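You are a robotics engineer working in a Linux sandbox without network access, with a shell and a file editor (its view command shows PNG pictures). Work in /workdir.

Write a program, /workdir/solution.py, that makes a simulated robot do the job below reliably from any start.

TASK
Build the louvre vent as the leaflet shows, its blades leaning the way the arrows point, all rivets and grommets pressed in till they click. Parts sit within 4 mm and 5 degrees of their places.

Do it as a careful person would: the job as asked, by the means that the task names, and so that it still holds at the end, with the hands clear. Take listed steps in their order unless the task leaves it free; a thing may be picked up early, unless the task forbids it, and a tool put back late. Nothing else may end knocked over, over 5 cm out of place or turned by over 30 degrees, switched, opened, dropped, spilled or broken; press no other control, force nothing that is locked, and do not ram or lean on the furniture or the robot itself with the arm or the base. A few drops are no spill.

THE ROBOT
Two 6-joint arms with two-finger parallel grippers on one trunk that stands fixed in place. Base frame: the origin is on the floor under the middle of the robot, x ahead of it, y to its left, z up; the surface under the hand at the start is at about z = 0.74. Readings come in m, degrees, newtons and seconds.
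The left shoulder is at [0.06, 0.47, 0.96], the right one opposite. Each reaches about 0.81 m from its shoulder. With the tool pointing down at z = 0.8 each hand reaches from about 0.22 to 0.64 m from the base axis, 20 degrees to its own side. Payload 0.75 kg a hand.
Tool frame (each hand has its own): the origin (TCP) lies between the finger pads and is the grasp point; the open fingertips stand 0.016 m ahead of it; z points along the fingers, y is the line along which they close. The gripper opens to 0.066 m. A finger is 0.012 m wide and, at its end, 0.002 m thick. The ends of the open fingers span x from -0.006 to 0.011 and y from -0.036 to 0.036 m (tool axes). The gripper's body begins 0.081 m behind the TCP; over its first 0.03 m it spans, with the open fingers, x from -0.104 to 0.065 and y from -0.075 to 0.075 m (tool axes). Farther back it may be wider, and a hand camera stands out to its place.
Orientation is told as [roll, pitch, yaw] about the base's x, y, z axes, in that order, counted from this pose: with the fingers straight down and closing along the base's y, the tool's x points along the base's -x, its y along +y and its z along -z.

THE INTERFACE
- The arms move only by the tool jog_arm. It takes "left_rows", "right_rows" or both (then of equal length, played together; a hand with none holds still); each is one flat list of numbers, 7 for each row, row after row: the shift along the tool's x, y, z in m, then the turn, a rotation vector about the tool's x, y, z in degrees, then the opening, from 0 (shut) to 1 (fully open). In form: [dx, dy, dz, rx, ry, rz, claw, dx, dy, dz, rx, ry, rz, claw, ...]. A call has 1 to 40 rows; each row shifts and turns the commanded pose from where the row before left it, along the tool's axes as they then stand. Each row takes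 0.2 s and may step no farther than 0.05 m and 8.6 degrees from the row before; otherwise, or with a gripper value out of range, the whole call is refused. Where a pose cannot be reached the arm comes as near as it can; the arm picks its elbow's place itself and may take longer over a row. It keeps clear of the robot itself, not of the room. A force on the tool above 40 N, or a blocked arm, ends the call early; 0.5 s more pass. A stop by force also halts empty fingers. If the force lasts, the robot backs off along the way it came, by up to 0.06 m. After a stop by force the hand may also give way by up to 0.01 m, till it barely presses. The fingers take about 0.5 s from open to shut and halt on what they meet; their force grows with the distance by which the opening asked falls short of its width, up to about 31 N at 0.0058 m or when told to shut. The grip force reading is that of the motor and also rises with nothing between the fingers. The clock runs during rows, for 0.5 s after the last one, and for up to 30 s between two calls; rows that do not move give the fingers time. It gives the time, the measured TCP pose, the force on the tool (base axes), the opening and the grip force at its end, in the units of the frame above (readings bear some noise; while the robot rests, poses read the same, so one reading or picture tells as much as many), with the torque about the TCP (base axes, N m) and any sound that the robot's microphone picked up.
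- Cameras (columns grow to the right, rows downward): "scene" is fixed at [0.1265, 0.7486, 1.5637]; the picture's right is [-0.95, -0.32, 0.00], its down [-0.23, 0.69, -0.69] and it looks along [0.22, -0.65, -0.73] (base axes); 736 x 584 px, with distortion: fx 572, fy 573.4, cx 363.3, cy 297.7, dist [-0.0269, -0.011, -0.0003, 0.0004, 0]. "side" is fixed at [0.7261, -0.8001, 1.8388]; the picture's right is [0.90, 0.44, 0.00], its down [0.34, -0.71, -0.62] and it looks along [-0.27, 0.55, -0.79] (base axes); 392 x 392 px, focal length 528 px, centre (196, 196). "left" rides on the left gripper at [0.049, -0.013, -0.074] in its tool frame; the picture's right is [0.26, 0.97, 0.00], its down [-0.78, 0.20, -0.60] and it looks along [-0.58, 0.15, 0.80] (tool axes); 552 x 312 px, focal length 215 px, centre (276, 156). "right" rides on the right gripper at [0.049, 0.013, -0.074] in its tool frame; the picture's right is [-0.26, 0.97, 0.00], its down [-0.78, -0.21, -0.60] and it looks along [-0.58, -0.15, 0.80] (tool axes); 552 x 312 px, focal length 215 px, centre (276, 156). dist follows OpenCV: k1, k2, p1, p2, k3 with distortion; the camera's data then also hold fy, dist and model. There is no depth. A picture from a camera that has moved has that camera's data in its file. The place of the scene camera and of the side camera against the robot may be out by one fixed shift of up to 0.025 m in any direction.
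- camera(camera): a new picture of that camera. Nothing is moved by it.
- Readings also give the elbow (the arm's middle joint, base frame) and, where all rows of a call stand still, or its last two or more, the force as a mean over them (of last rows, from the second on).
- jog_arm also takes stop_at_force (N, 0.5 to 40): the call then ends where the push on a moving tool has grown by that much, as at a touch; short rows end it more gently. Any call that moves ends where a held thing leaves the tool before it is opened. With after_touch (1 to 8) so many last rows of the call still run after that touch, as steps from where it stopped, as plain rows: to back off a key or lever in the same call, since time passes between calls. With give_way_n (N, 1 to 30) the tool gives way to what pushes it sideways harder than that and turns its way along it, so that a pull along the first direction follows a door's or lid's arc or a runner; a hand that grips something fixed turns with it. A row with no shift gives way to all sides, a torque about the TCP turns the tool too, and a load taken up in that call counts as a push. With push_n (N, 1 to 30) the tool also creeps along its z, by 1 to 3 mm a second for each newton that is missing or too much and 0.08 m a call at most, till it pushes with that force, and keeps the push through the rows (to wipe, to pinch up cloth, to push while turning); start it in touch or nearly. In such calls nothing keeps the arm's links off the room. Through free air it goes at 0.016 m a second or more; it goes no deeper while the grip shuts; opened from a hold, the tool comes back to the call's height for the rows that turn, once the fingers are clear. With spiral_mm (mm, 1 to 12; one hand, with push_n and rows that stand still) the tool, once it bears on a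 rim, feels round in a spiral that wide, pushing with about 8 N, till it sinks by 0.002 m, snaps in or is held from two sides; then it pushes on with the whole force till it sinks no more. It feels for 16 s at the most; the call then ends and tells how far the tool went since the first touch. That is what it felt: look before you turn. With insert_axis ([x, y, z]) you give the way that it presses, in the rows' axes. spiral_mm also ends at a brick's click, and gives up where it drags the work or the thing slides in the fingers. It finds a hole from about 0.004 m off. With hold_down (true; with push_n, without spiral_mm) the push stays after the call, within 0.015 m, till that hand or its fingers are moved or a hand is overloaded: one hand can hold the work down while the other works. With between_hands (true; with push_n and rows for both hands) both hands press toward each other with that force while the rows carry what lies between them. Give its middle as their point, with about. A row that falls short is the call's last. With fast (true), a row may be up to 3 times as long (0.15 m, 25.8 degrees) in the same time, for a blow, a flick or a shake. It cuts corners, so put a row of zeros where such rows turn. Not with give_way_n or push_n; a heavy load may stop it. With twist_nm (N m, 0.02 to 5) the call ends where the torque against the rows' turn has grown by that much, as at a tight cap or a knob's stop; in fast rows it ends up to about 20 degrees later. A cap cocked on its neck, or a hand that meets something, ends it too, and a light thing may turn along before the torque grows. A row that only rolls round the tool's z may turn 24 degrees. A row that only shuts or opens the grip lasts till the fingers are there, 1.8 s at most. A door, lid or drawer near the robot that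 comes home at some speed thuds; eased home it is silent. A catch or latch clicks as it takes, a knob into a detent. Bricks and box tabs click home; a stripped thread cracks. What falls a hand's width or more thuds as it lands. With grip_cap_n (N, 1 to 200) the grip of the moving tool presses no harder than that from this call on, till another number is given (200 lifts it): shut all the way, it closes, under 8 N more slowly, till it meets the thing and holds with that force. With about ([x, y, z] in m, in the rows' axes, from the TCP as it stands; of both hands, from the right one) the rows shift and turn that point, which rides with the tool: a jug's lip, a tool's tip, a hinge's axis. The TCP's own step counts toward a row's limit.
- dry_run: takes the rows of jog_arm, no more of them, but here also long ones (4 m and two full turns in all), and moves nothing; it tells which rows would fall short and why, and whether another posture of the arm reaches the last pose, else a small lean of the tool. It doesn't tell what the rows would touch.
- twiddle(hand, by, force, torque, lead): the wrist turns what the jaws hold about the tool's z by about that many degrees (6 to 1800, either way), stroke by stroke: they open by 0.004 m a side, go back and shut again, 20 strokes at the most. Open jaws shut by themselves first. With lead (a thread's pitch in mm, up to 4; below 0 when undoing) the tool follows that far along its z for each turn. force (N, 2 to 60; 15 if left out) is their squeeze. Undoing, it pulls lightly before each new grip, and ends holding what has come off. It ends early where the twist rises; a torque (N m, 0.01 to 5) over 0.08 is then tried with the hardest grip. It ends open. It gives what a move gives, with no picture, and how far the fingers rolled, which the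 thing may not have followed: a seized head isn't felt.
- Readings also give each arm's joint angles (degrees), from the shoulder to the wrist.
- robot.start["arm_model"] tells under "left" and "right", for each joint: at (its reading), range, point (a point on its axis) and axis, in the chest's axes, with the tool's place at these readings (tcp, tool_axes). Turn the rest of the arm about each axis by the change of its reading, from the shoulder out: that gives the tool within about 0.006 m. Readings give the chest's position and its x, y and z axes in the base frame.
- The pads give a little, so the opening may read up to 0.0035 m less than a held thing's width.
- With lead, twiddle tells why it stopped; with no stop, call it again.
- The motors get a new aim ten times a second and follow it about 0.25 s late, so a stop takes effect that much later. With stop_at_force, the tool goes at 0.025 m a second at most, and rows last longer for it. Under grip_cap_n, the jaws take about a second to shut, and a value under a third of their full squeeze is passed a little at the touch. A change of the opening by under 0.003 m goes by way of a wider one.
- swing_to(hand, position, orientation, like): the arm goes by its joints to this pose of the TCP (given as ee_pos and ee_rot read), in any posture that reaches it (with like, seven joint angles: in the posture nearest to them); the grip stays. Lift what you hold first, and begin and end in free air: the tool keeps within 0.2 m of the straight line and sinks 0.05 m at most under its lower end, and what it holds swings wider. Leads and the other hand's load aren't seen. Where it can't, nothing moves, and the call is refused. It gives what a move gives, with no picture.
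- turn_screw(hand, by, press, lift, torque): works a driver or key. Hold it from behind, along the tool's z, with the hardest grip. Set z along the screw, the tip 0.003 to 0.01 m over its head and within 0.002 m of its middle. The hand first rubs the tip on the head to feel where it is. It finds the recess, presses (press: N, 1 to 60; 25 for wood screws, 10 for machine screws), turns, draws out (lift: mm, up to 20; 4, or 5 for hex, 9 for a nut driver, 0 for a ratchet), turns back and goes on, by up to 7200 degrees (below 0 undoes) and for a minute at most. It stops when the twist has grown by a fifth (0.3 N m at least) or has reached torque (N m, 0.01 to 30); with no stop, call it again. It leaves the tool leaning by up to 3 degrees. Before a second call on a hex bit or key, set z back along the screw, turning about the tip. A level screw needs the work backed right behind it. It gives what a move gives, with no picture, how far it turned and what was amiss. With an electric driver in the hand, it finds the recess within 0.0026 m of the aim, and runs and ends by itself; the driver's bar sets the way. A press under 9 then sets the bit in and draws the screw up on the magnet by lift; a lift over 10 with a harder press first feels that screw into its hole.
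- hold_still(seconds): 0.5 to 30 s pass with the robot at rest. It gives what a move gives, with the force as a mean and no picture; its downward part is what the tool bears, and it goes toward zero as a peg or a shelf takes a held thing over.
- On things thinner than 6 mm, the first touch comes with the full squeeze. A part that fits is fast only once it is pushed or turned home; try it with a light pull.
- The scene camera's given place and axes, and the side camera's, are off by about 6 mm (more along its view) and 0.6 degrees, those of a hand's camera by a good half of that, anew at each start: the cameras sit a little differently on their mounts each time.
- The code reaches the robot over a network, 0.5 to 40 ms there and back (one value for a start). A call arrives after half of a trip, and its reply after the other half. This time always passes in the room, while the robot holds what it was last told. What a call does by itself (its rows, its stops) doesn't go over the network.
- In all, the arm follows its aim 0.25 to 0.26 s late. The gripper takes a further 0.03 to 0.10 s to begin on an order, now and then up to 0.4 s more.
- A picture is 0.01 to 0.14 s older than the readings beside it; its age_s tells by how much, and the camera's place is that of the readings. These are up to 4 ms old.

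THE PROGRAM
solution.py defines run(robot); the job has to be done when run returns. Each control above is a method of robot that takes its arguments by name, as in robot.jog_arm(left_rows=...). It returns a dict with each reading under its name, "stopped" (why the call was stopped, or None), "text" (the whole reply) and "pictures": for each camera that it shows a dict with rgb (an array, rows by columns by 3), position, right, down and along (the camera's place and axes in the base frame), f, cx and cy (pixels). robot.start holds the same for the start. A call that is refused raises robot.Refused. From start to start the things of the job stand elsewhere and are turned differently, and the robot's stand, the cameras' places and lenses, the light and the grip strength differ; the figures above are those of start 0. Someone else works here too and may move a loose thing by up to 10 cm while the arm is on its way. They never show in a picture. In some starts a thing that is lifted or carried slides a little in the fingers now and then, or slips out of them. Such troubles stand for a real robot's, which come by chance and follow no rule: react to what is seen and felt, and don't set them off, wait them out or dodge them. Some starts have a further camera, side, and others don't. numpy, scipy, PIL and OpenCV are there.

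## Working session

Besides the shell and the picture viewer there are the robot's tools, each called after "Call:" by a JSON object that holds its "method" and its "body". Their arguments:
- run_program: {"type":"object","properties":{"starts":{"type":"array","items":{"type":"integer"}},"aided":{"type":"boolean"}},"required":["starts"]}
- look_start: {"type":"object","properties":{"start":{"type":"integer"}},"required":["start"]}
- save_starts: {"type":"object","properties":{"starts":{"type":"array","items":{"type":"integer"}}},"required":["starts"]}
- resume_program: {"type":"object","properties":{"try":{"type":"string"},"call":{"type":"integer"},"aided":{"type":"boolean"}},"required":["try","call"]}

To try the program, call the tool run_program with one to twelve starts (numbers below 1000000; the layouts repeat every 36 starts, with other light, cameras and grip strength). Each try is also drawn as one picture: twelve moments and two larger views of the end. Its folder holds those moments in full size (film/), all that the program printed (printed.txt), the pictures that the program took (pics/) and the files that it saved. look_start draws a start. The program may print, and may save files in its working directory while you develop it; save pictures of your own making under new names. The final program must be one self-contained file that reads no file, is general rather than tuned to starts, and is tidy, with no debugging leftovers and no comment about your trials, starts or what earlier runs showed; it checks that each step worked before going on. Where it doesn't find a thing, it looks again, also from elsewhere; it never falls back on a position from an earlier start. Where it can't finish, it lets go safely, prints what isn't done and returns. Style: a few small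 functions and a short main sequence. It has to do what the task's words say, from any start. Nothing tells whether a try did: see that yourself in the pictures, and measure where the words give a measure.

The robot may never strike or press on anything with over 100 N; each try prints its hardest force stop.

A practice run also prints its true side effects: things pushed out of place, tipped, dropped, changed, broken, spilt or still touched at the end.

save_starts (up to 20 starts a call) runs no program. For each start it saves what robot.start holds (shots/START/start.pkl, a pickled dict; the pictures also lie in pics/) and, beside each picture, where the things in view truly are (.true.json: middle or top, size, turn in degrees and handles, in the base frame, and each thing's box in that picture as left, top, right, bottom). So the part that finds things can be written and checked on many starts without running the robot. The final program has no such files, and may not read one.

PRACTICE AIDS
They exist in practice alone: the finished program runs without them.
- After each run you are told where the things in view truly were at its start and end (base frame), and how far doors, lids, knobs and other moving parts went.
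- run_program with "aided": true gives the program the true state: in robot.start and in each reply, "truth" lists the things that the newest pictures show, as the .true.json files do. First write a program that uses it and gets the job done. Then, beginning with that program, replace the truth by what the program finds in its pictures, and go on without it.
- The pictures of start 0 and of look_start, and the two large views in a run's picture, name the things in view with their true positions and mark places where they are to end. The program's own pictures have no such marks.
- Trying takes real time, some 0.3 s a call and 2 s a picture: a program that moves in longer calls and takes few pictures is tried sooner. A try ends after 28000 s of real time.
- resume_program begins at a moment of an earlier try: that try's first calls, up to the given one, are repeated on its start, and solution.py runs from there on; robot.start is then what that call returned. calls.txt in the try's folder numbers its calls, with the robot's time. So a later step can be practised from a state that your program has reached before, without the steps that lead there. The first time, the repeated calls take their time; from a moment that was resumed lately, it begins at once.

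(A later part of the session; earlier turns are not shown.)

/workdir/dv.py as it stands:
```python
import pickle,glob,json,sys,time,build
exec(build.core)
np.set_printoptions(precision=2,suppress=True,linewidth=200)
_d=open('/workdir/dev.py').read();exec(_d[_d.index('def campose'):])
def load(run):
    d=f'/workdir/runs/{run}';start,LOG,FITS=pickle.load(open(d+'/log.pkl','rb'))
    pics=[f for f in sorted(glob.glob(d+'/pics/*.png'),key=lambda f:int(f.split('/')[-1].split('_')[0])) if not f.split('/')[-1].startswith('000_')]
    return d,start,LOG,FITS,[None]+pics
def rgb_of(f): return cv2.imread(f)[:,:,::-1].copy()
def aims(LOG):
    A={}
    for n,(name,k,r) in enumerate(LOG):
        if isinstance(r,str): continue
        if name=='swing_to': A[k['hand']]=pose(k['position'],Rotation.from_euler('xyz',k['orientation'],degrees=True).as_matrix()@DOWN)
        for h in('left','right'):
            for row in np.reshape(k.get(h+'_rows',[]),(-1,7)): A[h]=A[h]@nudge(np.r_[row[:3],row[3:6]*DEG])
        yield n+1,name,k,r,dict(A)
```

```bash
cd /workdir; sed -n '895,925p' runs/021_start198/calls.txt | cut -c1-250; cat sh.py | head -40; cat runs/021_start198/printed.txt | tail -30
```

```text
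895 1215.3 s jog_arm
896 1217.3 s jog_arm
897 1218.6 s jog_arm
898 1220.4 s jog_arm
899 1225.2 s jog_arm
900 1225.2 s camera
901 1227.0 s jog_arm
902 1227.0 s camera
903 1228.5 s jog_arm
904 1229.9 s jog_arm
905 1231.2 s jog_arm
906 1232.4 s jog_arm
907 1233.5 s jog_arm
908 1234.5 s jog_arm
909 1235.4 s jog_arm
910 1236.4 s jog_arm
911 1237.3 s jog_arm
912 1237.4 s camera
913 1238.9 s jog_arm
914 1240.7 s jog_arm
915 1242.0 s jog_arm
916 1243.4 s jog_arm
917 1245.1 s jog_arm
918 1246.7 s jog_arm
919 1247.8 s jog_arm
920 1249.0 s jog_arm
921 1250.1 s jog_arm
922 1251.1 s jog_arm
923 1253.3 s jog_arm
924 1254.7 s jog_arm
925 1256.4 s jog_arm
# sh.py cols scale run:pic[r|p] ... : pictures with fitted outlines (r raw, p prior)
exec(open('dv.py').read())
S={'all':board_shape(),'board':board_shape(),'housing':housing_shape(),**{k.name:k.shape for k in(GROMMET,RIVET,SCREEN,COMB,BLADE,FRAME)}}
ims=[];R={}
for a in sys.argv[3:]:
    if ':' in a: run,a=a.split(':')
    if run not in R: R[run]=load(run)
    d,start,LOG,FITS,pics=R[run]
    n=int(a.rstrip('rp'));F=[f for f in FITS if f[0]==n and f[2] in S and a[-1]!='r'];rgb=rgb_of(pics[n])
    if a[-1]!='p' and any(f[2]=='board' for f in F): F=[f for f in F if f[2]!='all']
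    if a[-1]=='p' and any(f[2]=='all' for f in F): F=[f for f in F if f[2]!='board']
    im=draw(rgb,[(S[f[2]],f[4 if a[-1]=='p' else 5]) for f in F],finger_mask(F[0][7],F[0][6]) if F else None,s=float(sys.argv[2]),gamma=.65)
    cv2.putText(im,f'{run[-3:]} {a} '+' '.join(f'{f[2]}{f[3]:.2f}' for f in F),(3,14),0,.5,(0,255,255));ims.append(im)
sheet(ims,int(sys.argv[1]))
the rivet does not click; that was attempt 1
the rivet was not found; that was attempt 2
the rivet was not found; that was attempt 3
the rivet was not found; that was attempt 4
the rivet was not found; that was attempt 5
the rivet was not found; that was attempt 6
the rivet was not found; that was attempt 7
Not done, because the rivet was not found: fit rivets
calls 1134 pics 439 sim 1920.8 cpu 146
```

```bash
cd /workdir; export OMP_NUM_THREADS=1; python3 sh.py 2 1.6 021_start198:365 366 367 367r 362 368
```

```text
(no output)
```

View /workdir/tmp/a.png

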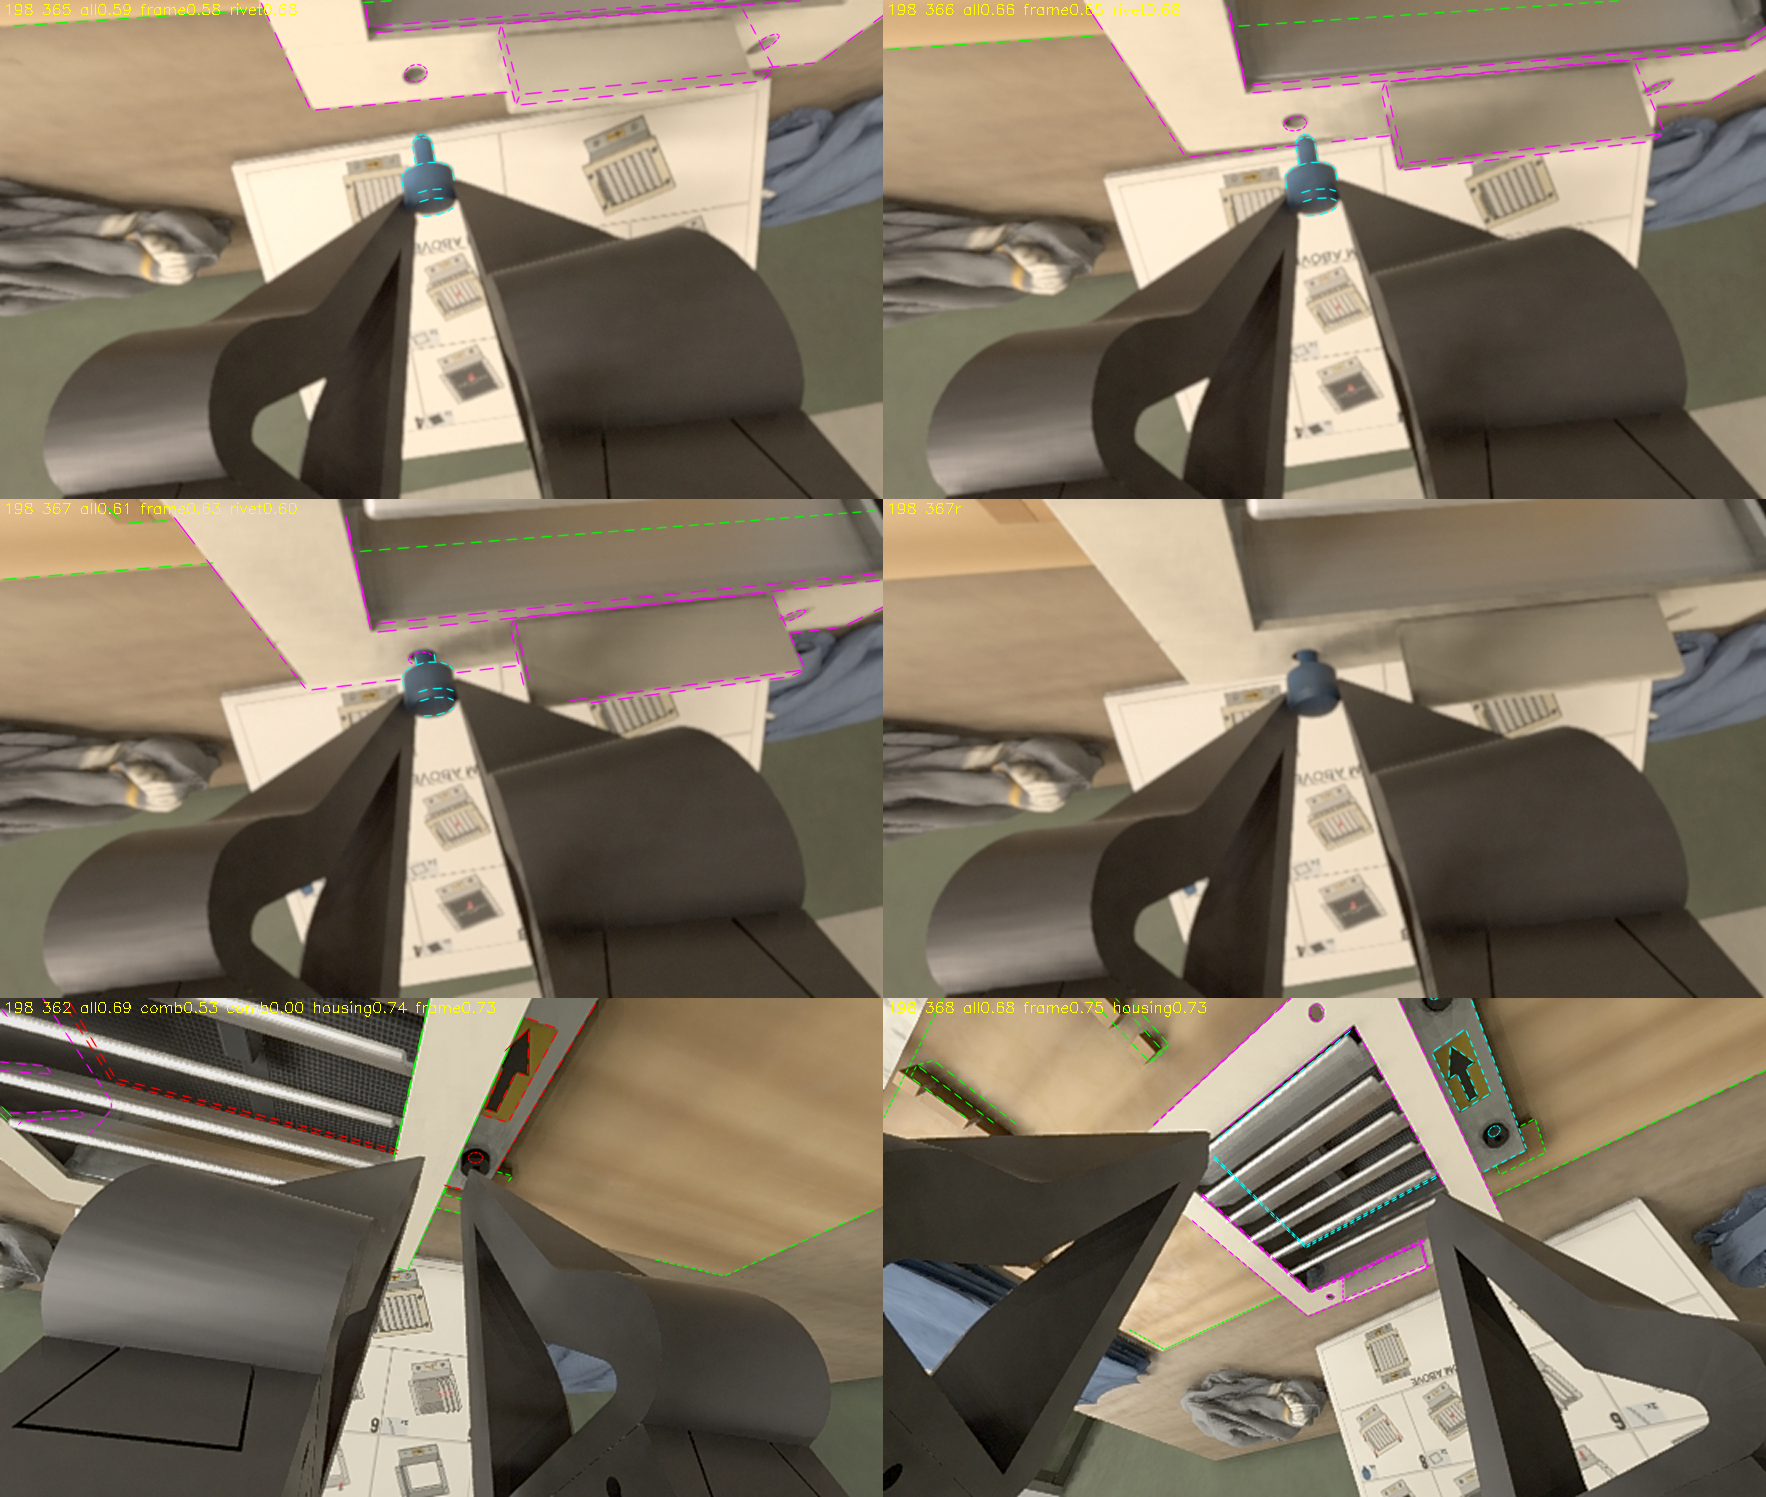

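```bash
cd /workdir; sed -n '1075,1481p' runs/021_start198/log.txt | grep -e "  at " -e lined -e cramped -e "WIDE" -e sit | sed 's/  */ /g; s/\[ /[/g; s/ \]/]/g' | cut -c1-120; echo; grep -h "^sits.*frame" runs/0{17,18,19,21}_*/log.txt | sed 's/  */ /g' | cut -c1-100 | tail -50
```

```text
cramped -> [call 695 t1042] False [1.2 0. -1.2 -0.2 0.4 -0.2]
 lined [call 704 t1053] [-0.6 0. -1.4 0.2 -0.1 -0.1] aside [-0. -0.] waist -47
 at 14 lag 1.7 [-1.6 0.7 -2.6 0.2 0.1 -0.2] F [-0. 0. 1.]
 at 14 lag 1.9 [-1.7 -1.4 -4.3 0. 0.1 -0.2] F [8. -11. -5.]
 at 9 lag 2.3 [-2. -1.3 -2.7 0.2 0.2 -0.3] F [8. -10. -3.]
 at 9 lag 3.2 [-3.4 -0.2 -1.8 -0.1 0.1 -0.4] F [-7. 7. -1.]
 at 9 lag 2.8 [-3.1 -0. -2.7 0. 0.3 -0.4] F [-5. 4. -0.]
cramped -> [call 723 t1066] False [1.7 -0.1 -1.2 -0.8 0.6 -0.1]
 pic 280 r housing WIDE q0.51/0.66 [2.9 1. -4.3 1. -0.2 -0.5]
 lined [call 732 t1076] [-1.3 1.3 0.1 0.2 0.1 -0.1] aside [-0.4 0.4] waist -47
 at 14 lag 2.0 [-0.2 -0.8 1.8 -0.1 0. -0.3] F [1. -0. 1.]
 at 14 lag 1.8 [-1. -2. -1.9 -0.1 1.6 -0.1] F [9. -11. -3.]
 at 9 lag 2.4 [-0.7 -1.3 0.7 -0.2 0.7 -0.2] F [8. -11. -4.]
 at 9 lag 3.0 [-3. -0.9 1. -0.1 0.9 -0.4] F [-8. 7. -0.]
 at 9 lag 2.5 [-2.9 -0.3 -2.6 -0.2 1.9 -0.1] F [-3. 2. 1.]
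 at 5 lag 2.8 [-2.6 -1.1 1.8 -0.1 0.1 -0.4] F [-8. 8. -1.]
 at 5 lag 2.4 [-0.8 -0.9 2. -0.1 0.1 -0.3] F [-2. -1. 2.]
 at 3 lag 3.5 [-0.5 -0.9 3.2 -0.2 -0. -0.3] F [-1. 1. 4.]
 at 3 lag 2.9 [-0.7 -0.7 1.1 -0.5 -0.5 -0.2] F [1. -2. 2.]
cramped -> [call 766 t1098] False [2.1 -0.2 -1. -0.9 -7.3 -0.3]
 lined [call 770 t1101] [-0.1 -0.8 -1.4 0.1 0.3 -0.] aside [0.1 -0.8] waist -47
 at 14 lag 2.7 [-0.2 0.1 2.3 0. 0.2 -0.2] F [2. -1. 0.]
 at 14 lag 0.9 [-0.2 -0.7 -0.8 0.1 0.3 0.2] F [7. -8. -4.]
 at 9 lag 0.9 [0.4 -0.2 0.7 0.1 0.1 0.] F [6. -9. -4.]
 at 9 lag 3.0 [-3.4 0.1 0.3 0.2 0.3 -0.3] F [-9. 8. -0.]
 at 9 lag 2.8 [-3.2 -0.1 -2.3 0.2 1.4 -0.3] F [-7. 6. 0.]
cramped -> [call 789 t1114] False [2.5 -0.2 -1.4 -0.9 -9.7 -0.]
 pic 312 r housing WIDE q0.50/0.63 [1.6 2.1 5.2 0.8 -0.7 -0.3]
 lined [call 792 t1116] [0.4 0.3 -0.8 0.1 -0. 0.1] aside [0.6 0.8] waist -47
 at 14 lag 1.9 [0.8 -0.5 1.3 0. -0.2 -0.6] F [-2. 1. -0.]
 at 14 lag 1.1 [-0.4 0.7 -0.5 -0.4 -0.3 -0.3] F [7. -9. -3.]
 at 9 lag 1.1 [-0.4 0.7 -0.3 -0. 0.1 -0.3] F [5. -7. -3.]
 at 9 lag 5.0 [-3.6 -1. 0.4 0.2 -0.2 -1.2] F [-7. 8. -1.]
 at 9 lag 4.4 [-3.8 -0.5 -2. 0.3 0.1 -1.] F [-6. 6. 0.]
cramped -> [call 811 t1129] False [3.3 -0.2 -2.2 -1.3 -11.2 -0.]
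 lined [call 815 t1132] [-1.6 -0.1 -1.4 0.2 0.1 -0.1] aside [-1.2 -0.2] waist -48
 at 15 lag 1.9 [-0.8 -0.1 1.6 -0. 0.1 -0.3] F [1. -2. 0.]
 at 14 lag 0.5 [0.4 -0.2 -1.5 0.3 -0.1 -0.] F [6. -8. -4.]
 at 9 lag 0.6 [0.5 0.6 -0.5 0.2 0.1 -0.] F [6. -8. -4.]
 at 9 lag 1.9 [-1.1 -0. 1.6 0.1 -0.1 -0.2] F [-6. 6. -1.]
 at 5 lag 3.0 [-0.2 0.4 2.1 0. -0.5 -0.2] F [-6. 7. -1.]
 at 5 lag 0.9 [-0.7 0.4 0.1 0. -0.2 -0.1] F [-4. 5. -1.]
 at 5 lag 1.7 [0.5 0.4 1.2 0.2 -0. -0.1] F [-4. 7. -2.]
 at 3 lag 3.9 [0.7 -1.3 2.9 -0.2 -0.4 -0.1] F [2. -2. 1.]
 at 3 lag 4.0 [0.8 -1.2 2.3 -0.1 -0.8 -0.1] F [2. -4. 7.]
cramped -> [call 849 t1154] False [4.1 -0. -2.2 -1.1 -11.9 -0.1]
 lined [call 854 t1159] [1.4 -1.4 1. -0.2 -0.1 0.] aside [1.1 -0.7] waist -48
 at 14 lag 0.9 [0.4 0.4 0.7 -0.1 -0. 0.1] F [-1. 3. -0.]
 at 14 lag 0.5 [-0.4 -0.1 -1.4 0.1 0.3 -0.1] F [7. -9. -3.]
 at 9 lag 0.8 [-0.7 -0.5 0.2 -0.1 -0.2 -0.] F [6. -8. -2.]
 at 9 lag 1.4 [-1.3 -0.2 0.7 -0.2 -0.2 -0.1] F [-6. 6. -0.]
 at 6 lag 2.6 [-0.1 0.3 1.5 -0.3 -0.3 0.1] F [-6. 8. -0.]
 at 5 lag 0.8 [0.5 0.6 0.2 -0. 0.2 0.1] F [-5. 8. -1.]
 at 3 lag 1.9 [1.1 1.5 0.3 -0. 0.5 -0.2] F [3. 0. 2.]
 sitlag 5.2
 sitlag 5.0
sits -> [call 882 t1185] False frame [1.9 0.7 1.3 -0.2 1.9 -0.4]
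 sitlag 2.1
sits -> [call 889 t1196] True frame [0.1 0.5 1.7 0.2 -0.1 -0.8]

sits -> [call 1364 t1724] True frame [-0.8 -0.5 0.3 -0.9 -0. -0.1]
sits -> [call 862 t1328] True frame [-0.3 -0.2 0.3 -0.2 0.1 0.1]
sits -> [call 898 t1408] True frame [-0.6 -0.3 0.3 -0.1 0.2 0.3]
sits -> [call 977 t1388] True frame [-0.2 0.5 0.3 -0.3 0.4 0.1]
sits -> [call 829 t1278] True frame [ 0.1 0.1 -0.2 -0.2 0.2 0.2]
sits -> [call 864 t1344] True frame [-0.6 -0.9 0.8 -0.3 0.1 0.2]
sits -> [call 1047 t1339] True frame [-0.5 -0.2 0.1 0.2 0.4 -0. ]
sits -> [call 772 t1132] True frame [ 0.3 0.1 0.3 -0.2 0.2 0.1]
sits -> [call 1224 t1677] True frame [ 0.1 0.1 -2.4 0.2 -0.1 0.4]
sits -> [call 752 t1128] True frame [-0.8 -1.4 0.4 -0.2 0.2 -0. ]
sits -> [call 708 t1029] True frame [ 0.6 -1. 0.5 -0.3 0.2 0.1]
sits -> [call 747 t1060] True frame [-0.2 -0.5 0.3 -0.3 0. -0.3]
sits -> [call 1007 t1540] True frame [-0.1 -1.1 0.7 -0.4 -0. -0. ]
sits -> [call 987 t1305] True frame [-0. -1. 0.3 -0.1 0.1 0. ]
sits -> [call 712 t1033] True frame [-0.6 -0.6 0.7 -0.3 0.2 0.1]
sits -> [call 707 t1063] True frame [-1.2 -0.1 -0. -0.2 0.2 0.2]
sits -> [call 1233 t1718] True frame [-0.4 0.2 -0.5 -0.4 -0.4 0.1]
sits -> [call 1281 t1784] True frame [ 0.2 1.1 0.9 0.1 0.7 -0.6]
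sits -> [call 773 t1165] True frame [-0.3 -0.5 0.5 -0.5 0. 0.1]
sits -> [call 798 t1183] True frame [-0.7 0.3 0.4 -0.1 0.3 0.2]
sits -> [call 1225 t1574] True frame [-1. -0.4 0.7 -0.4 -0.2 0.2]
sits -> [call 888 t1321] True frame [ 0. -0.2 0.6 -0.3 0.3 0.1]
sits -> [call 680 t983] True frame [-0.3 0.3 0.3 0.1 -0.2 -0.1]
sits -> [call 799 t1099] True frame [ 0.3 0.2 0.8 -0.2 0.1 0.3]
sits -> [call 810 t1274] True frame [-0.4 -0.1 1.1 -0.3 0.2 0.1]
sits -> [call 761 t1138] True frame [ 0. -1. 0.2 -0.2 0.2 0.3]
sits -> [call 685 t1018] True frame [-1. 0.1 0.5 -0.1 0.1 -0.1]
sits -> [call 851 t1164] True frame [ 0.2 0.8 0.1 0.1 0.6 -0.3]
sits -> [call 780 t1133] True frame [-0.1 -0.6 0.8 -0.3 0.1 0.1]
sits -> [call 794 t1209] True frame [-0.2 -0.7 0.3 -0.3 0.2 -0. ]
sits -> [call 764 t1087] True frame [-0.4 -0.1 0.3 -0.2 0.2 0.1]
sits -> [call 753 t1074] True frame [ 0.5 -0.2 0.3 -0.1 0.1 -0.2]
sits -> [call 919 t1494] True frame [ 0.9 0.2 0.8 -0.5 -0. -0.1]
sits -> [call 740 t1117] True frame [-0.2 -0.1 0.5 -0.5 0.1 -0.1]
sits -> [call 711 t1046] True frame [-0.2 0.3 0.5 -0.3 0.3 0.1]
sits -> [call 740 t1074] True frame [ 0.3 -0.9 0.3 -0.2 0.1 0.3]
sits -> [call 733 t1055] True frame [-0.6 -0.9 0.3 -0.2 0.2 0.1]
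sits -> [call 732 t1046] True frame [-0.3 0.4 0.7 -0.3 0.2 -0. ]
sits -> [call 882 t1185] False frame [ 1.9 0.7 1.3 -0.2 1.9 -0.4]
sits -> [call 889 t1196] True frame [ 0.1 0.5 1.7 0.2 -0.1 -0.8]
sits -> [call 782 t1278] True frame [-0.7 0.2 1. 0. 0. 0.7]
sits -> [call 822 t1334] True frame [ 0.4 1.4 0.2 -0. 0.6 -0.4]
sits -> [call 759 t1161] True frame [-0.5 0.3 0.1 -0.3 0.1 0.1]
sits -> [call 1037 t1496] True frame [-0.4 -0.4 0.2 -0.3 0.3 -0.1]
sits -> [call 748 t1118] True frame [-0.5 -0.6 -0.6 0.7 0.7 0.2]
sits -> [call 719 t1035] True frame [ 0.6 -1. 0.3 -0.2 0. 0.1]
sits -> [call 741 t1082] True frame [-0.1 -0.8 0.5 -0.3 0.3 -0.1]
```

```bash
cd /workdir; grep -H -e "nosnap" -e "^thumb" -e "does not click" runs/0{12,13,14,15,16,17,18,19,21}_*/log.txt | grep -v PRINT | sed 's/runs\///; s/\/log.txt//' | cut -c1-100 | head -70; cat src/e_shapes.py | sed -n 60,135p
```

```text
013_start22:thumb [call 518 t846] 
013_start22:TROUBLE [call 527 t856] put the rivet does not click
014_start13:thumb [call 340 t667] 
014_start2:thumb [call 259 t527] 
014_start2:thumb [call 290 t580] 
014_start2:thumb [call 531 t962] 
014_start26:thumb [call 468 t858] 
014_start26:thumb [call 955 t1610] 
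014_start34:thumb [call 196 t484] 
014_start34:thumb [call 247 t570] 
014_start6:thumb [call 295 t591] 
014_start6:thumb [call 698 t1173] 
014_start61:thumb [call 190 t366] 
014_start8:thumb [call 192 t349] 
014_start8:thumb [call 258 t452] 
014_start8:thumb [call 294 t505] 
015_start102:thumb [call 284 t595] 
015_start102:thumb [call 342 t702] 
015_start102:thumb [call 632 t1145] 
015_start102:thumb [call 1142 t1839] 
015_start75:thumb [call 305 t670] 
015_start75:thumb [call 334 t718] 
015_start78:thumb [call 212 t399] 
015_start82:thumb [call 194 t426] 
015_start83:thumb [call 272 t612] 
015_start83:thumb [call 349 t755] 
015_start86:thumb [call 200 t402] 
015_start86:thumb [call 279 t546] 
015_start86:thumb [call 313 t598] 
015_start86:thumb [call 795 t1327] 
015_start91:thumb [call 423 t1175] 
016_start106:thumb [call 191 t488] 
016_start37:thumb [call 267 t540] 
016_start37:thumb [call 605 t1060] 
016_start37:thumb [call 662 t1170] 
016_start37:thumb [call 1197 t1869] 
016_start48:thumb [call 236 t517] 
016_start48:thumb [call 309 t663] 
016_start48:thumb [call 339 t710] 
016_start52:thumb [call 303 t612] 
016_start53:thumb [call 273 t560] 
016_start53:thumb [call 329 t655] 
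016_start53:thumb [call 910 t1569] 
016_start53:TROUBLE [call 918 t1579] put the rivet does not click
016_start59:thumb [call 931 t1564] 
016_start60:thumb [call 544 t1014] 
016_start68:thumb [call 248 t486] 
016_start69:thumb [call 242 t502] 
016_start69:thumb [call 306 t606] 
016_start69:thumb [call 913 t1517] 
017_start20:thumb [call 625 t1009] 
017_start20:thumb [call 1309 t1638] 
017_start28:thumb [call 127 t229] 
017_start4:thumb [call 711 t1065] 
017_start41:thumb [call 133 t233] 
017_start41:  nosnap lag 2.0
017_start41:thumb [call 446 t856] 
017_start41:TROUBLE [call 454 t867] put the grommet does not click
017_start48:  nosnap lag 1.3
017_start48:thumb [call 857 t1323] 
017_start53:thumb [call 358 t649] 
017_start53:  nosnap lag 0.8
017_start53:thumb [call 389 t692] 
017_start53:thumb [call 630 t1022] 
017_start53:thumb [call 768 t1213] 
017_start53:  nosnap lag 0.9
017_start53:thumb [call 922 t1418] 
018_start109:  nosnap lag 0.4
018_start109:thumb [call 295 t474] 
018_start109:thumb [call 325 t524] 
        housing.path([(s * 84.5, -94.8, 0), (s * 84.5, 94.8, 0)])
    for s, t in SIGNS:
        housing.ring(s * 55, t * 122, FOOT, 4.3).ring(s * 94, t * 62, RIM, 2.9).path([(s * 84.5, t * 94.8, FOOT), (s * 84.5, t * 94.8, 59)])
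    return housing


def comb_shape():
    """Lengthwise along y, with the tops of its slots leaning to -y."""
    outline, slope = [(-77.5, 0), (-80.7, 3), (-80.7, 46.2)], np.tan(SLOT_LEAN * DEG)
    for y in -71.4 + 23.95 * np.arange(6):
        outline += [(y, 46.2), (y + 27.6 * slope, 18.6), (y + 27.6 * slope + 4, 18.6), (y + 6, 43.5), (y + 6, 46.2)]
    outline += [(80.7, 46.2), (80.7, 3), (77.5, 0)]
    comb = Shape().solid((-5.3, 5.3), (-80.7, 80.7), (0, 46.2))
    for x in (-5.3, 5.3):
        comb.path([(x, y, z) for y, z in outline], closed=True)
    for y in [y for y, z in outline if z > 46]:
        comb.path([(-5.3, y, 46.2), (5.3, y, 46.2)])
    return comb


def blade_shape():
    """Lengthwise along y, standing on the edge that has the ears."""
    blade = Shape(size_doubt=0.02).solid((-1.3, 1.3), (-90, 90), (0, 30.5)).solid((-1.3, 1.3), (-72, 72), (0, 46.3))
    half = [(90, 0), (90, 30.5), (72, 30.5), (72, 46.3)]
    for x in (-1.3, 1.3):
        blade.path([(x, y, z) for y, z in half] + [(x, -y, z) for y, z in half[::-1]], closed=True)
    return blade


def screen_shape():
    screen = Shape().rect((-76.5, 76.5), (-90.2, 90.2), 3).solid((-76.5, 76.5), (-90.2, 90.2), (0, 3))
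    for s in (-1, 1):
        screen.rect((-66, 66), (s * 6.6, s * 79.5), 3)
    return screen.block((-19.5, 19.5), (-5.6, 5.6), (3, 17.5))


def frame_shape():
    frame = Shape().block((78.5, 82.6), (-37.3, 37.3), (12, 36))
    frame.rect((-106, 106), (-98, 98), 12).rect((-106, 106), (-98, 98), 0.7).rect((-78.2, 78.2), (-74, 74), 12).rect((-78.2, 78.2), (-74, 74), 9.7)
    for s in (-1, 1):
        frame.solid((s * 78.2, s * 106), (-98, 98), (9.7, 12)).solid((-106, 106), (s * 74, s * 98), (9.7, 12))
        frame.solid((-106, 106), (s * 96, s * 98), (0.7, 12)).solid((s * 104, s * 106), (-98, 98), (0.7, 12))
    for s, t in SIGNS:
        frame.ring(s * 93.7, t * 61.7, 12, 3.5)
    return frame


class Pin(Shape):
    """A round head with a bevelled top on a tapered stem; its origin lies under the head. It can come to rest at the tilts."""

    def __init__(self, radius, height, bevel, stem_radius, stem, tilts, bore=0):
        super().__init__(size_doubt=0.04)
        self.radius, self.height, self.stem, self.tilts, self.bore = radius, height, stem, tilts, bore
        self.profiles = (((radius, 0), (radius, height - bevel[1]), (radius - bevel[0], height)),
                         ((stem_radius - 0.8, -stem), (stem_radius, 1.5 - stem), (stem_radius, 0)))
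        for r, zs in ((radius, (0, height)), (stem_radius, (-stem, 0))):
            self.solid((-0.85 * r, 0.85 * r), (-0.85 * r, 0.85 * r), zs)

    def outline(self, eye):
        """The rims and flanks that show from this place."""
        outline, facing, away, up = Shape(), np.arctan2(eye[1], eye[0]), np.hypot(*eye[:2]) / MM, eye[2] / MM
        for profile in self.profiles:
            flanks = [np.arccos(np.clip((r + (R - r) / (H - h) * (up - h)) / away, -1, 1)) for (r, h), (R, H) in zip(profile, profile[1:])]
            halves = [np.pi * (up < profile[0][1]), *flanks, np.pi * (up > profile[-1][1])]
            for (r, z), half in zip(profile, np.maximum(halves[:-1], halves[1:])):
                angles = facing + np.linspace(-half, half, int(half * np.sqrt(r)) + 3)
                outline.path(np.c_[1.02 * r * np.cos(angles), 1.02 * r * np.sin(angles), z + 0 * angles])
            for ends, half, side in [(profile[k:k + 2], flanks[k], side) for k in (0, 1) for side in (-1, 1) if 0 < flanks[k] < np.pi]:
                outline.path([(r * np.cos(facing + side * half), r * np.sin(facing + side * half), z) for r, z in ends], piece=4)
        if self.bore and up > self.height:
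            outline.ring(0, 0, self.height, self.bore)
        middles = outline.edges.mean(1)
        rays = middles[:, None] + np.linspace(0.5, 25, 30)[:, None] * MM * unit(eye)
        inside = (np.hypot(rays[..., 0], rays[..., 1]) < self.radius * MM) & (np.abs(rays[..., 2] / MM - self.height / 2) < self.height / 2)
        on_stem = (middles[:, 2] < 1e-6) & (np.hypot(*middles.T[:2]) < 0.7 * self.radius * MM)
        return outline.edges[~(inside.any(1) & on_stem)]
```

```bash
cd /workdir; export OMP_NUM_THREADS=1; sed -n 1,60p src/e_shapes.py; sed -n '800,812p' runs/021_start198/log.txt | cut -c1-150;  python3 sh.py 2 1.6 021_start198:278 279 360 361 369 370
```

```text
# ---------------------------------------------------------------- the kit's shapes (mm; x away from the robot, z up from each foot)

TABLE, PLATE, FOOT, RIM, FRAME_TOP, SLOT_LEAN = -12, 14, 10, 62, 65, 36.5


def at(x, y, z):
    return shift(x * MM, y * MM, z * MM)


def robot_shape():
    """The robot's platform with the arms' feet and the space between them, in the base frame."""
    robot = Shape().solid((-200, 190), (-650, 650), (760, 840)).solid((-200, 110), (-560, 560), (840, 960))
    for s in (-1, 1):
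        robot.solid((-40, 150), (s * 380, s * 560), (840, 1000))
    return robot


def hand_shape():
    """A nearly shut hand with its cameras and its wrist, in the tool's frame."""
    hand = Shape().solid((-8, 12), (-15, 15), (15, -5)).solid((-16, 17), (-27, 27), (-5, -25)).solid((-25, 30), (-46, 46), (-25, -63))
    hand.solid((-20, 20), (-75, 75), (-63, -85)).solid((20, 65), (-25, 25), (-63, -85))
    return hand.solid((-104, -20), (-25, 25), (-85, -125)).solid((-35, 35), (-40, 40), (-85, -235))


def table_shape():
    """The table, the leaflet that leans on it and room for whatever else lies there, round the board's first place."""
    table = Shape().solid((-270, 500), (-900, 900), (-50, TABLE))
    heights = (TABLE, -4, 8, 26, 60, 100, 150, 200, 250, 310)
    for low, high in zip(heights, heights[1:]):
        table.solid((177 + 0.58 * low, 450), (-310, 150), (TABLE, high))
    return table.solid((200, 450), (-900, 900), (TABLE, 50)).solid((-270, 500), (-900, -415), (TABLE, 40))


def board_shape():
    board = Shape().block((-245, 124), (-399, 399), (TABLE, 0))
    board.block((-225, -130), (166.7, 378), (0, PLATE))
    for k in range(4):
        board.ring(-150, 189.9 + 55 * k, PLATE, 3.3).ring(-205, 189.9 + 55 * k, PLATE, 4.4)
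    for s in (-1, 1):
        board.block((-230, -135), (s * 47.8, s * 61.8), (0, 14)).block((-235, -50), (-285 + s * 62.3, -285 + s * 76.8), (0, 14))
    for s, t in SIGNS:
        board.path([(s * x, t * y, 7.7) for x, y in ((64, 139), (64, 150.7), (98, 150.7), (98, 113.6), (86.5, 113.6))])
        board.solid((s * 64, s * 98), (t * 139, t * 150.7), (0, 7.7)).solid((s * 86.5, s * 98), (t * 113.6, t * 150.7), (0, 7.7))
    return board


def housing_shape():
    """With its arrows pointing to -x."""
    housing = Shape().rect((-103.4, 103.4), (-94.8, 94.8), RIM).rect((-81.4, 81.4), (-91.5, 91.5), RIM)
    housing.rect((-67.8, 67.8), (-77.4, 77.4), FOOT).rect((-67.8, 67.8), (-77.4, 77.4), 7)
    for s in (-1, 1):
        housing.solid((s * 81.4, s * 84.5), (-94.8, 94.8), (0, RIM)).solid((-84.5, 84.5), (s * 91.5, s * 94.8), (0, RIM))
        housing.solid((s * 81.4, s * 103.4), (-94.8, 94.8), (59, RIM)).solid((-85.6, 85.6), (s * 91.5, s * 138.2), (0, FOOT))
        housing.solid((s * 67.8, s * 81.4), (-91.5, 91.5), (7, FOOT)).solid((-81.4, 81.4), (s * 77.4, s * 91.5), (7, FOOT))
        housing.rect((-85.6, 85.6), (s * 94.8, s * 138.2), FOOT).rect((-24.8, 24.8), (s * 106.1, s * 129.6), FOOT)
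        arrow = ((21.5, 0), (2, 9.3), (2, 3.2), (-21.3, 3.2), (-21.3, -3.2), (2, -3.2), (2, -9.3))
        housing.path([(-x, s * 117.9 + y, FOOT) for x, y in arrow], closed=True)
        housing.path([(s * 84.5, -94.8, 0), (s * 84.5, 94.8, 0)])
    pic 198 r all q0.71 [-0.1  0.1 -0.2  0.   0.   0. ]
    pic 198 r comb q0.57 [-0. -0.  0.  0.  0.  0.]
    pic 198 r housing q0.74 [-0.1 -0.  -0.  -0.   0.  -0. ]
    pic 197 l blade q0.66 [ 0.1  0.2 -0.2  0.5 -0.   0. ]
  at 13 lag 0.3 [ 0.2 -0.4 -0.4  0.2  0.1  0.2] F [-2. -4.  2.]
    pic 199 l all q0.69 [-0.1  0.   0.1 -0.  -0.  -0. ]
    pic 199 l comb q0.60 [ 0.  0.  0. -0.  0.  0.]
    pic 199 l comb q0.67 [-0.1 -0.   0.   0.   0.   0. ]
    pic 199 l housing q0.74 [-0.1  0.   0.  -0.   0.  -0. ]
    pic 199 l blade q0.62 [-0.1 -0.2  3.5 -0.1 -0.3 -0.3]
  sitlag 3.6
sits -> [call 544 t830] True blade [-0.1 -0.2  3.5 -0.1 -0.3 -0.3]
next_move -> [call 544 t830] blade right cost 4.0 lean 10>38 from [-158.  -285.5    0. ] to [70.8  0.6 33.7] final True
```

View /workdir/tmp/a.png

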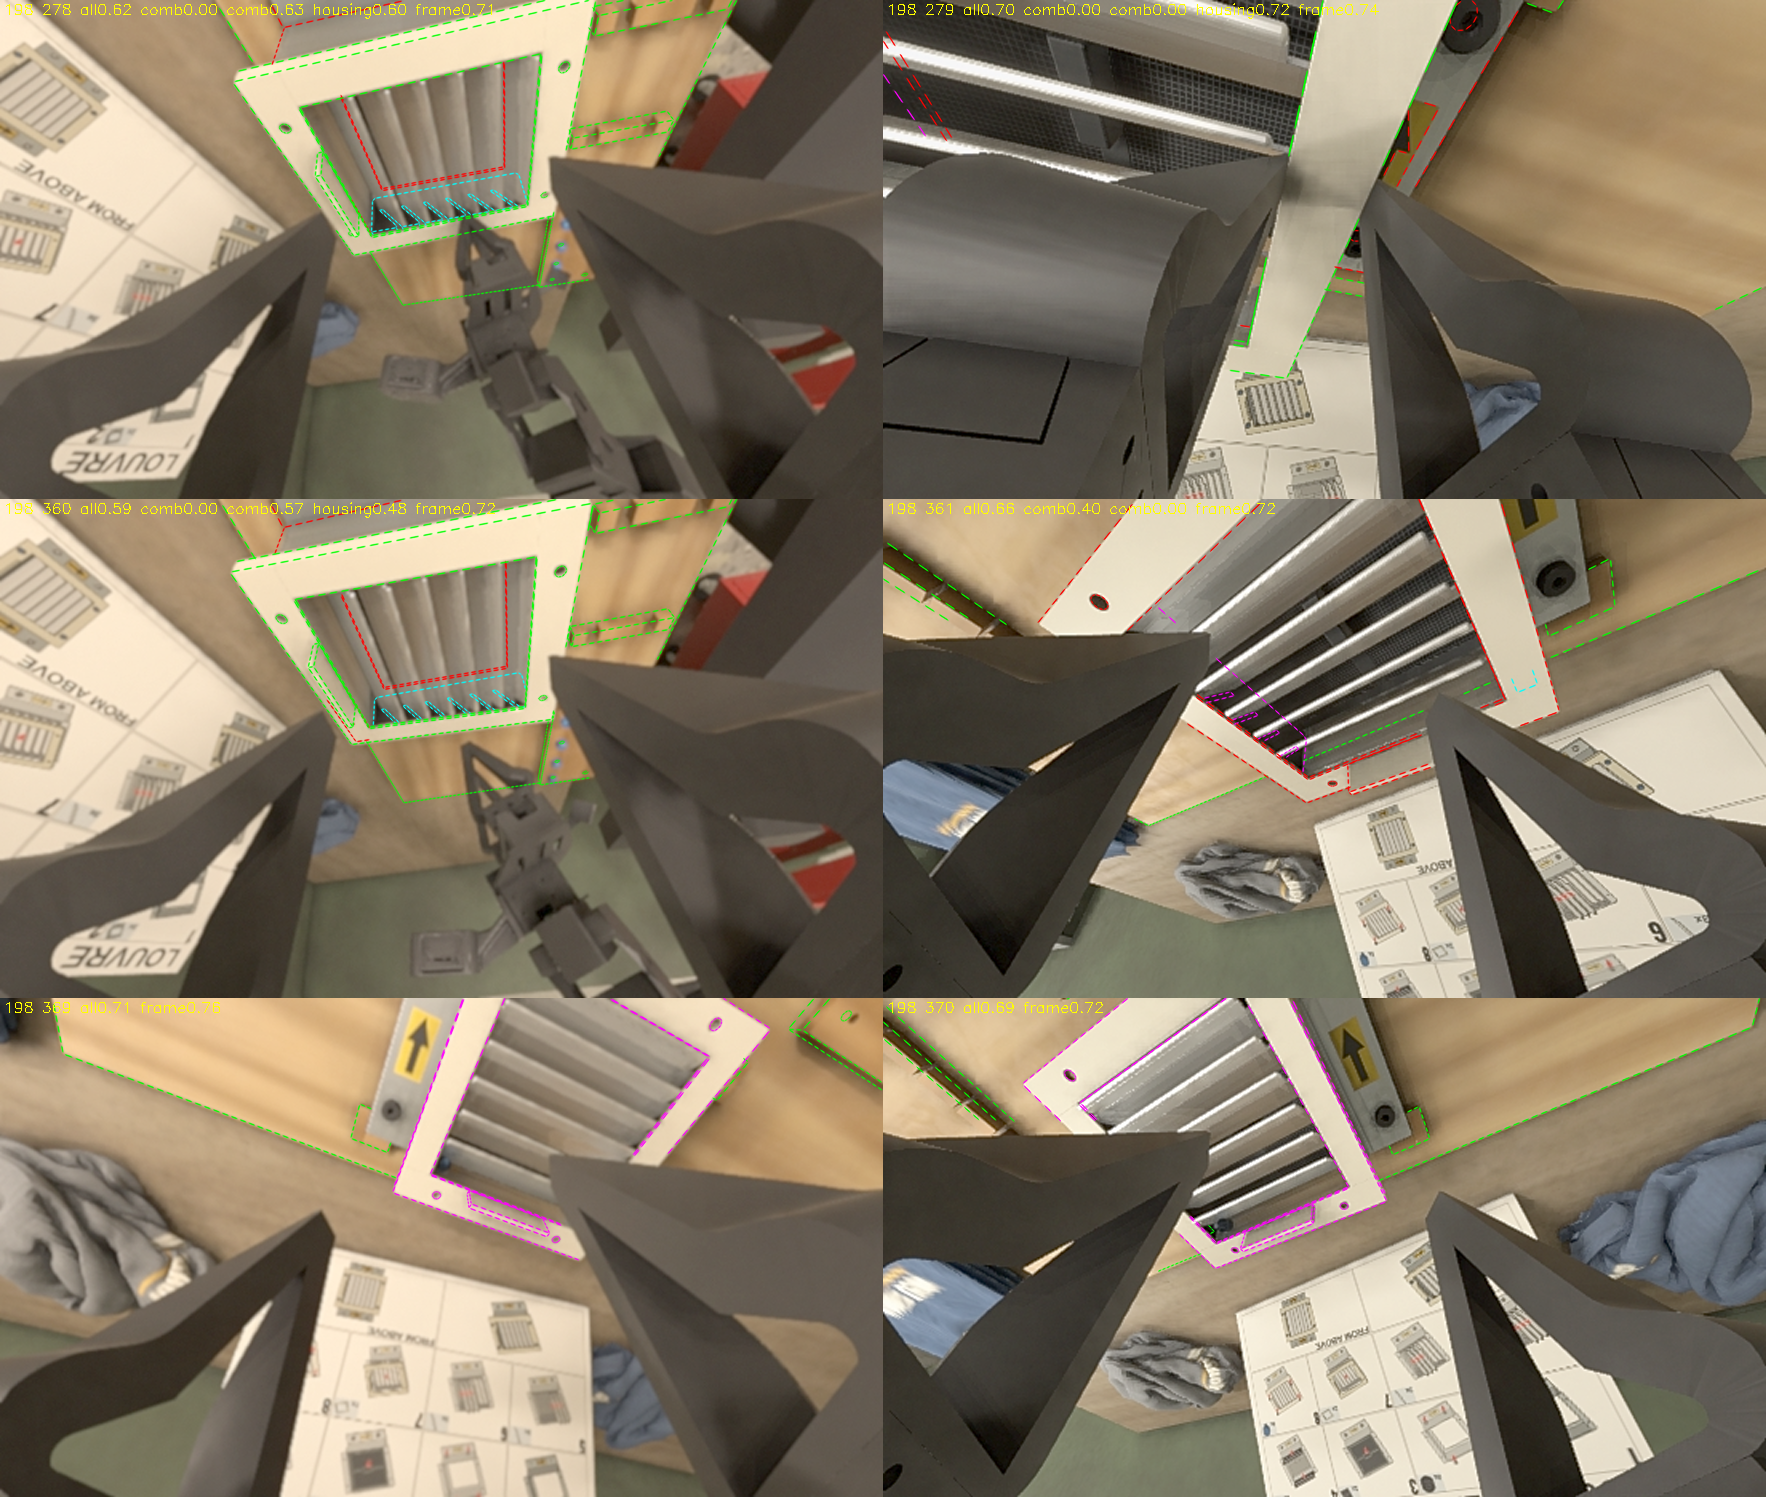

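```bash
cd /workdir; export OMP_NUM_THREADS=1; cat zm.py | head -20; grep -h "^sits.*blade" runs/0{17,18,19,21}_*/log.txt | sed 's/[][]/ /g' | awk '{print $(NF-3)}' | sort -n | uniq -c | tr '\n' ';'; python3 sh.py 2 1.6 021_start198:199 199r 362r 368r 361r 370r
```

```text
# zm.py cols scale x0 y0 x1 y1 run:pic[r] ... : crops with fitted outlines
exec(open('dv.py').read())
S={'board':board_shape(),'housing':housing_shape(),**{k.name:k.shape for k in(GROMMET,RIVET,SCREEN,COMB,BLADE,FRAME)}}
ims=[];R={};s=float(sys.argv[2]);x0,y0,x1,y1=[int(int(v)*s) for v in sys.argv[3:7]]
for a in sys.argv[7:]:
    if ':' in a: run,a=a.split(':')
    if run not in R: R[run]=load(run)
    d,start,LOG,FITS,pics=R[run]
    n=int(a.rstrip('rp'));F=[f for f in FITS if f[0]==n and f[2] in S and a[-1]!='r'];rgb=rgb_of(pics[n])
    im=draw(rgb,[(S[f[2]],f[4 if a[-1]=='p' else 5]) for f in F],None,s=s,gamma=.6)[y0:y1,x0:x1].copy()
    cv2.putText(im,a,(3,14),0,.5,(0,255,255));ims.append(im)
sheet(ims,int(sys.argv[1]))
      1 -4.3;      1 -4.1;      1 -3.7;      1 -3.6;      2 -3.5;      1 -3.3;      1 -3.1;      3 -2.8;      1 -2.6;      2 -2.4;      1 -2.3;      1 -2.2;      1 -2.;      1 -1.9;      1 -1.8;      3 -1.4;      2 -1.3;      4 -1.2;      1 -1.1;      6 -1.;      1 -0.9;      3 -0.8;      5 -0.7;      2 -0.6;      5 -0.5;      6 -0.4;      3 -0.3;      7 -0.2;      2 -0.1;      6 -0.;      3 0.;     11 0.1;     12 0.2;      9 0.3;      7 0.4;      9 0.5;      9 0.6;      8 0.7;      5 0.8;      7 0.9;      5 1.;      2 1.1;      2 1.2;      5 1.3;      2 1.4;      2 1.5;      6 1.6;      1 1.8;      2 1.9;      5 2.;      2 2.1;      5 2.2;      3 2.3;      6 2.4;      1 2.5;      7 2.6;      4 2.7;      5 2.8;      7 2.9;      4 3.;      3 3.1;      5 3.2;      1 3.3;      4 3.4;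      2 3.5;      2 3.6;      3 3.7;      2 3.8;      1 3.9;      3 4.;      1 4.1;      2 4.2;      2 4.6;      3 4.9;      2 5.;      1 5.2;
```

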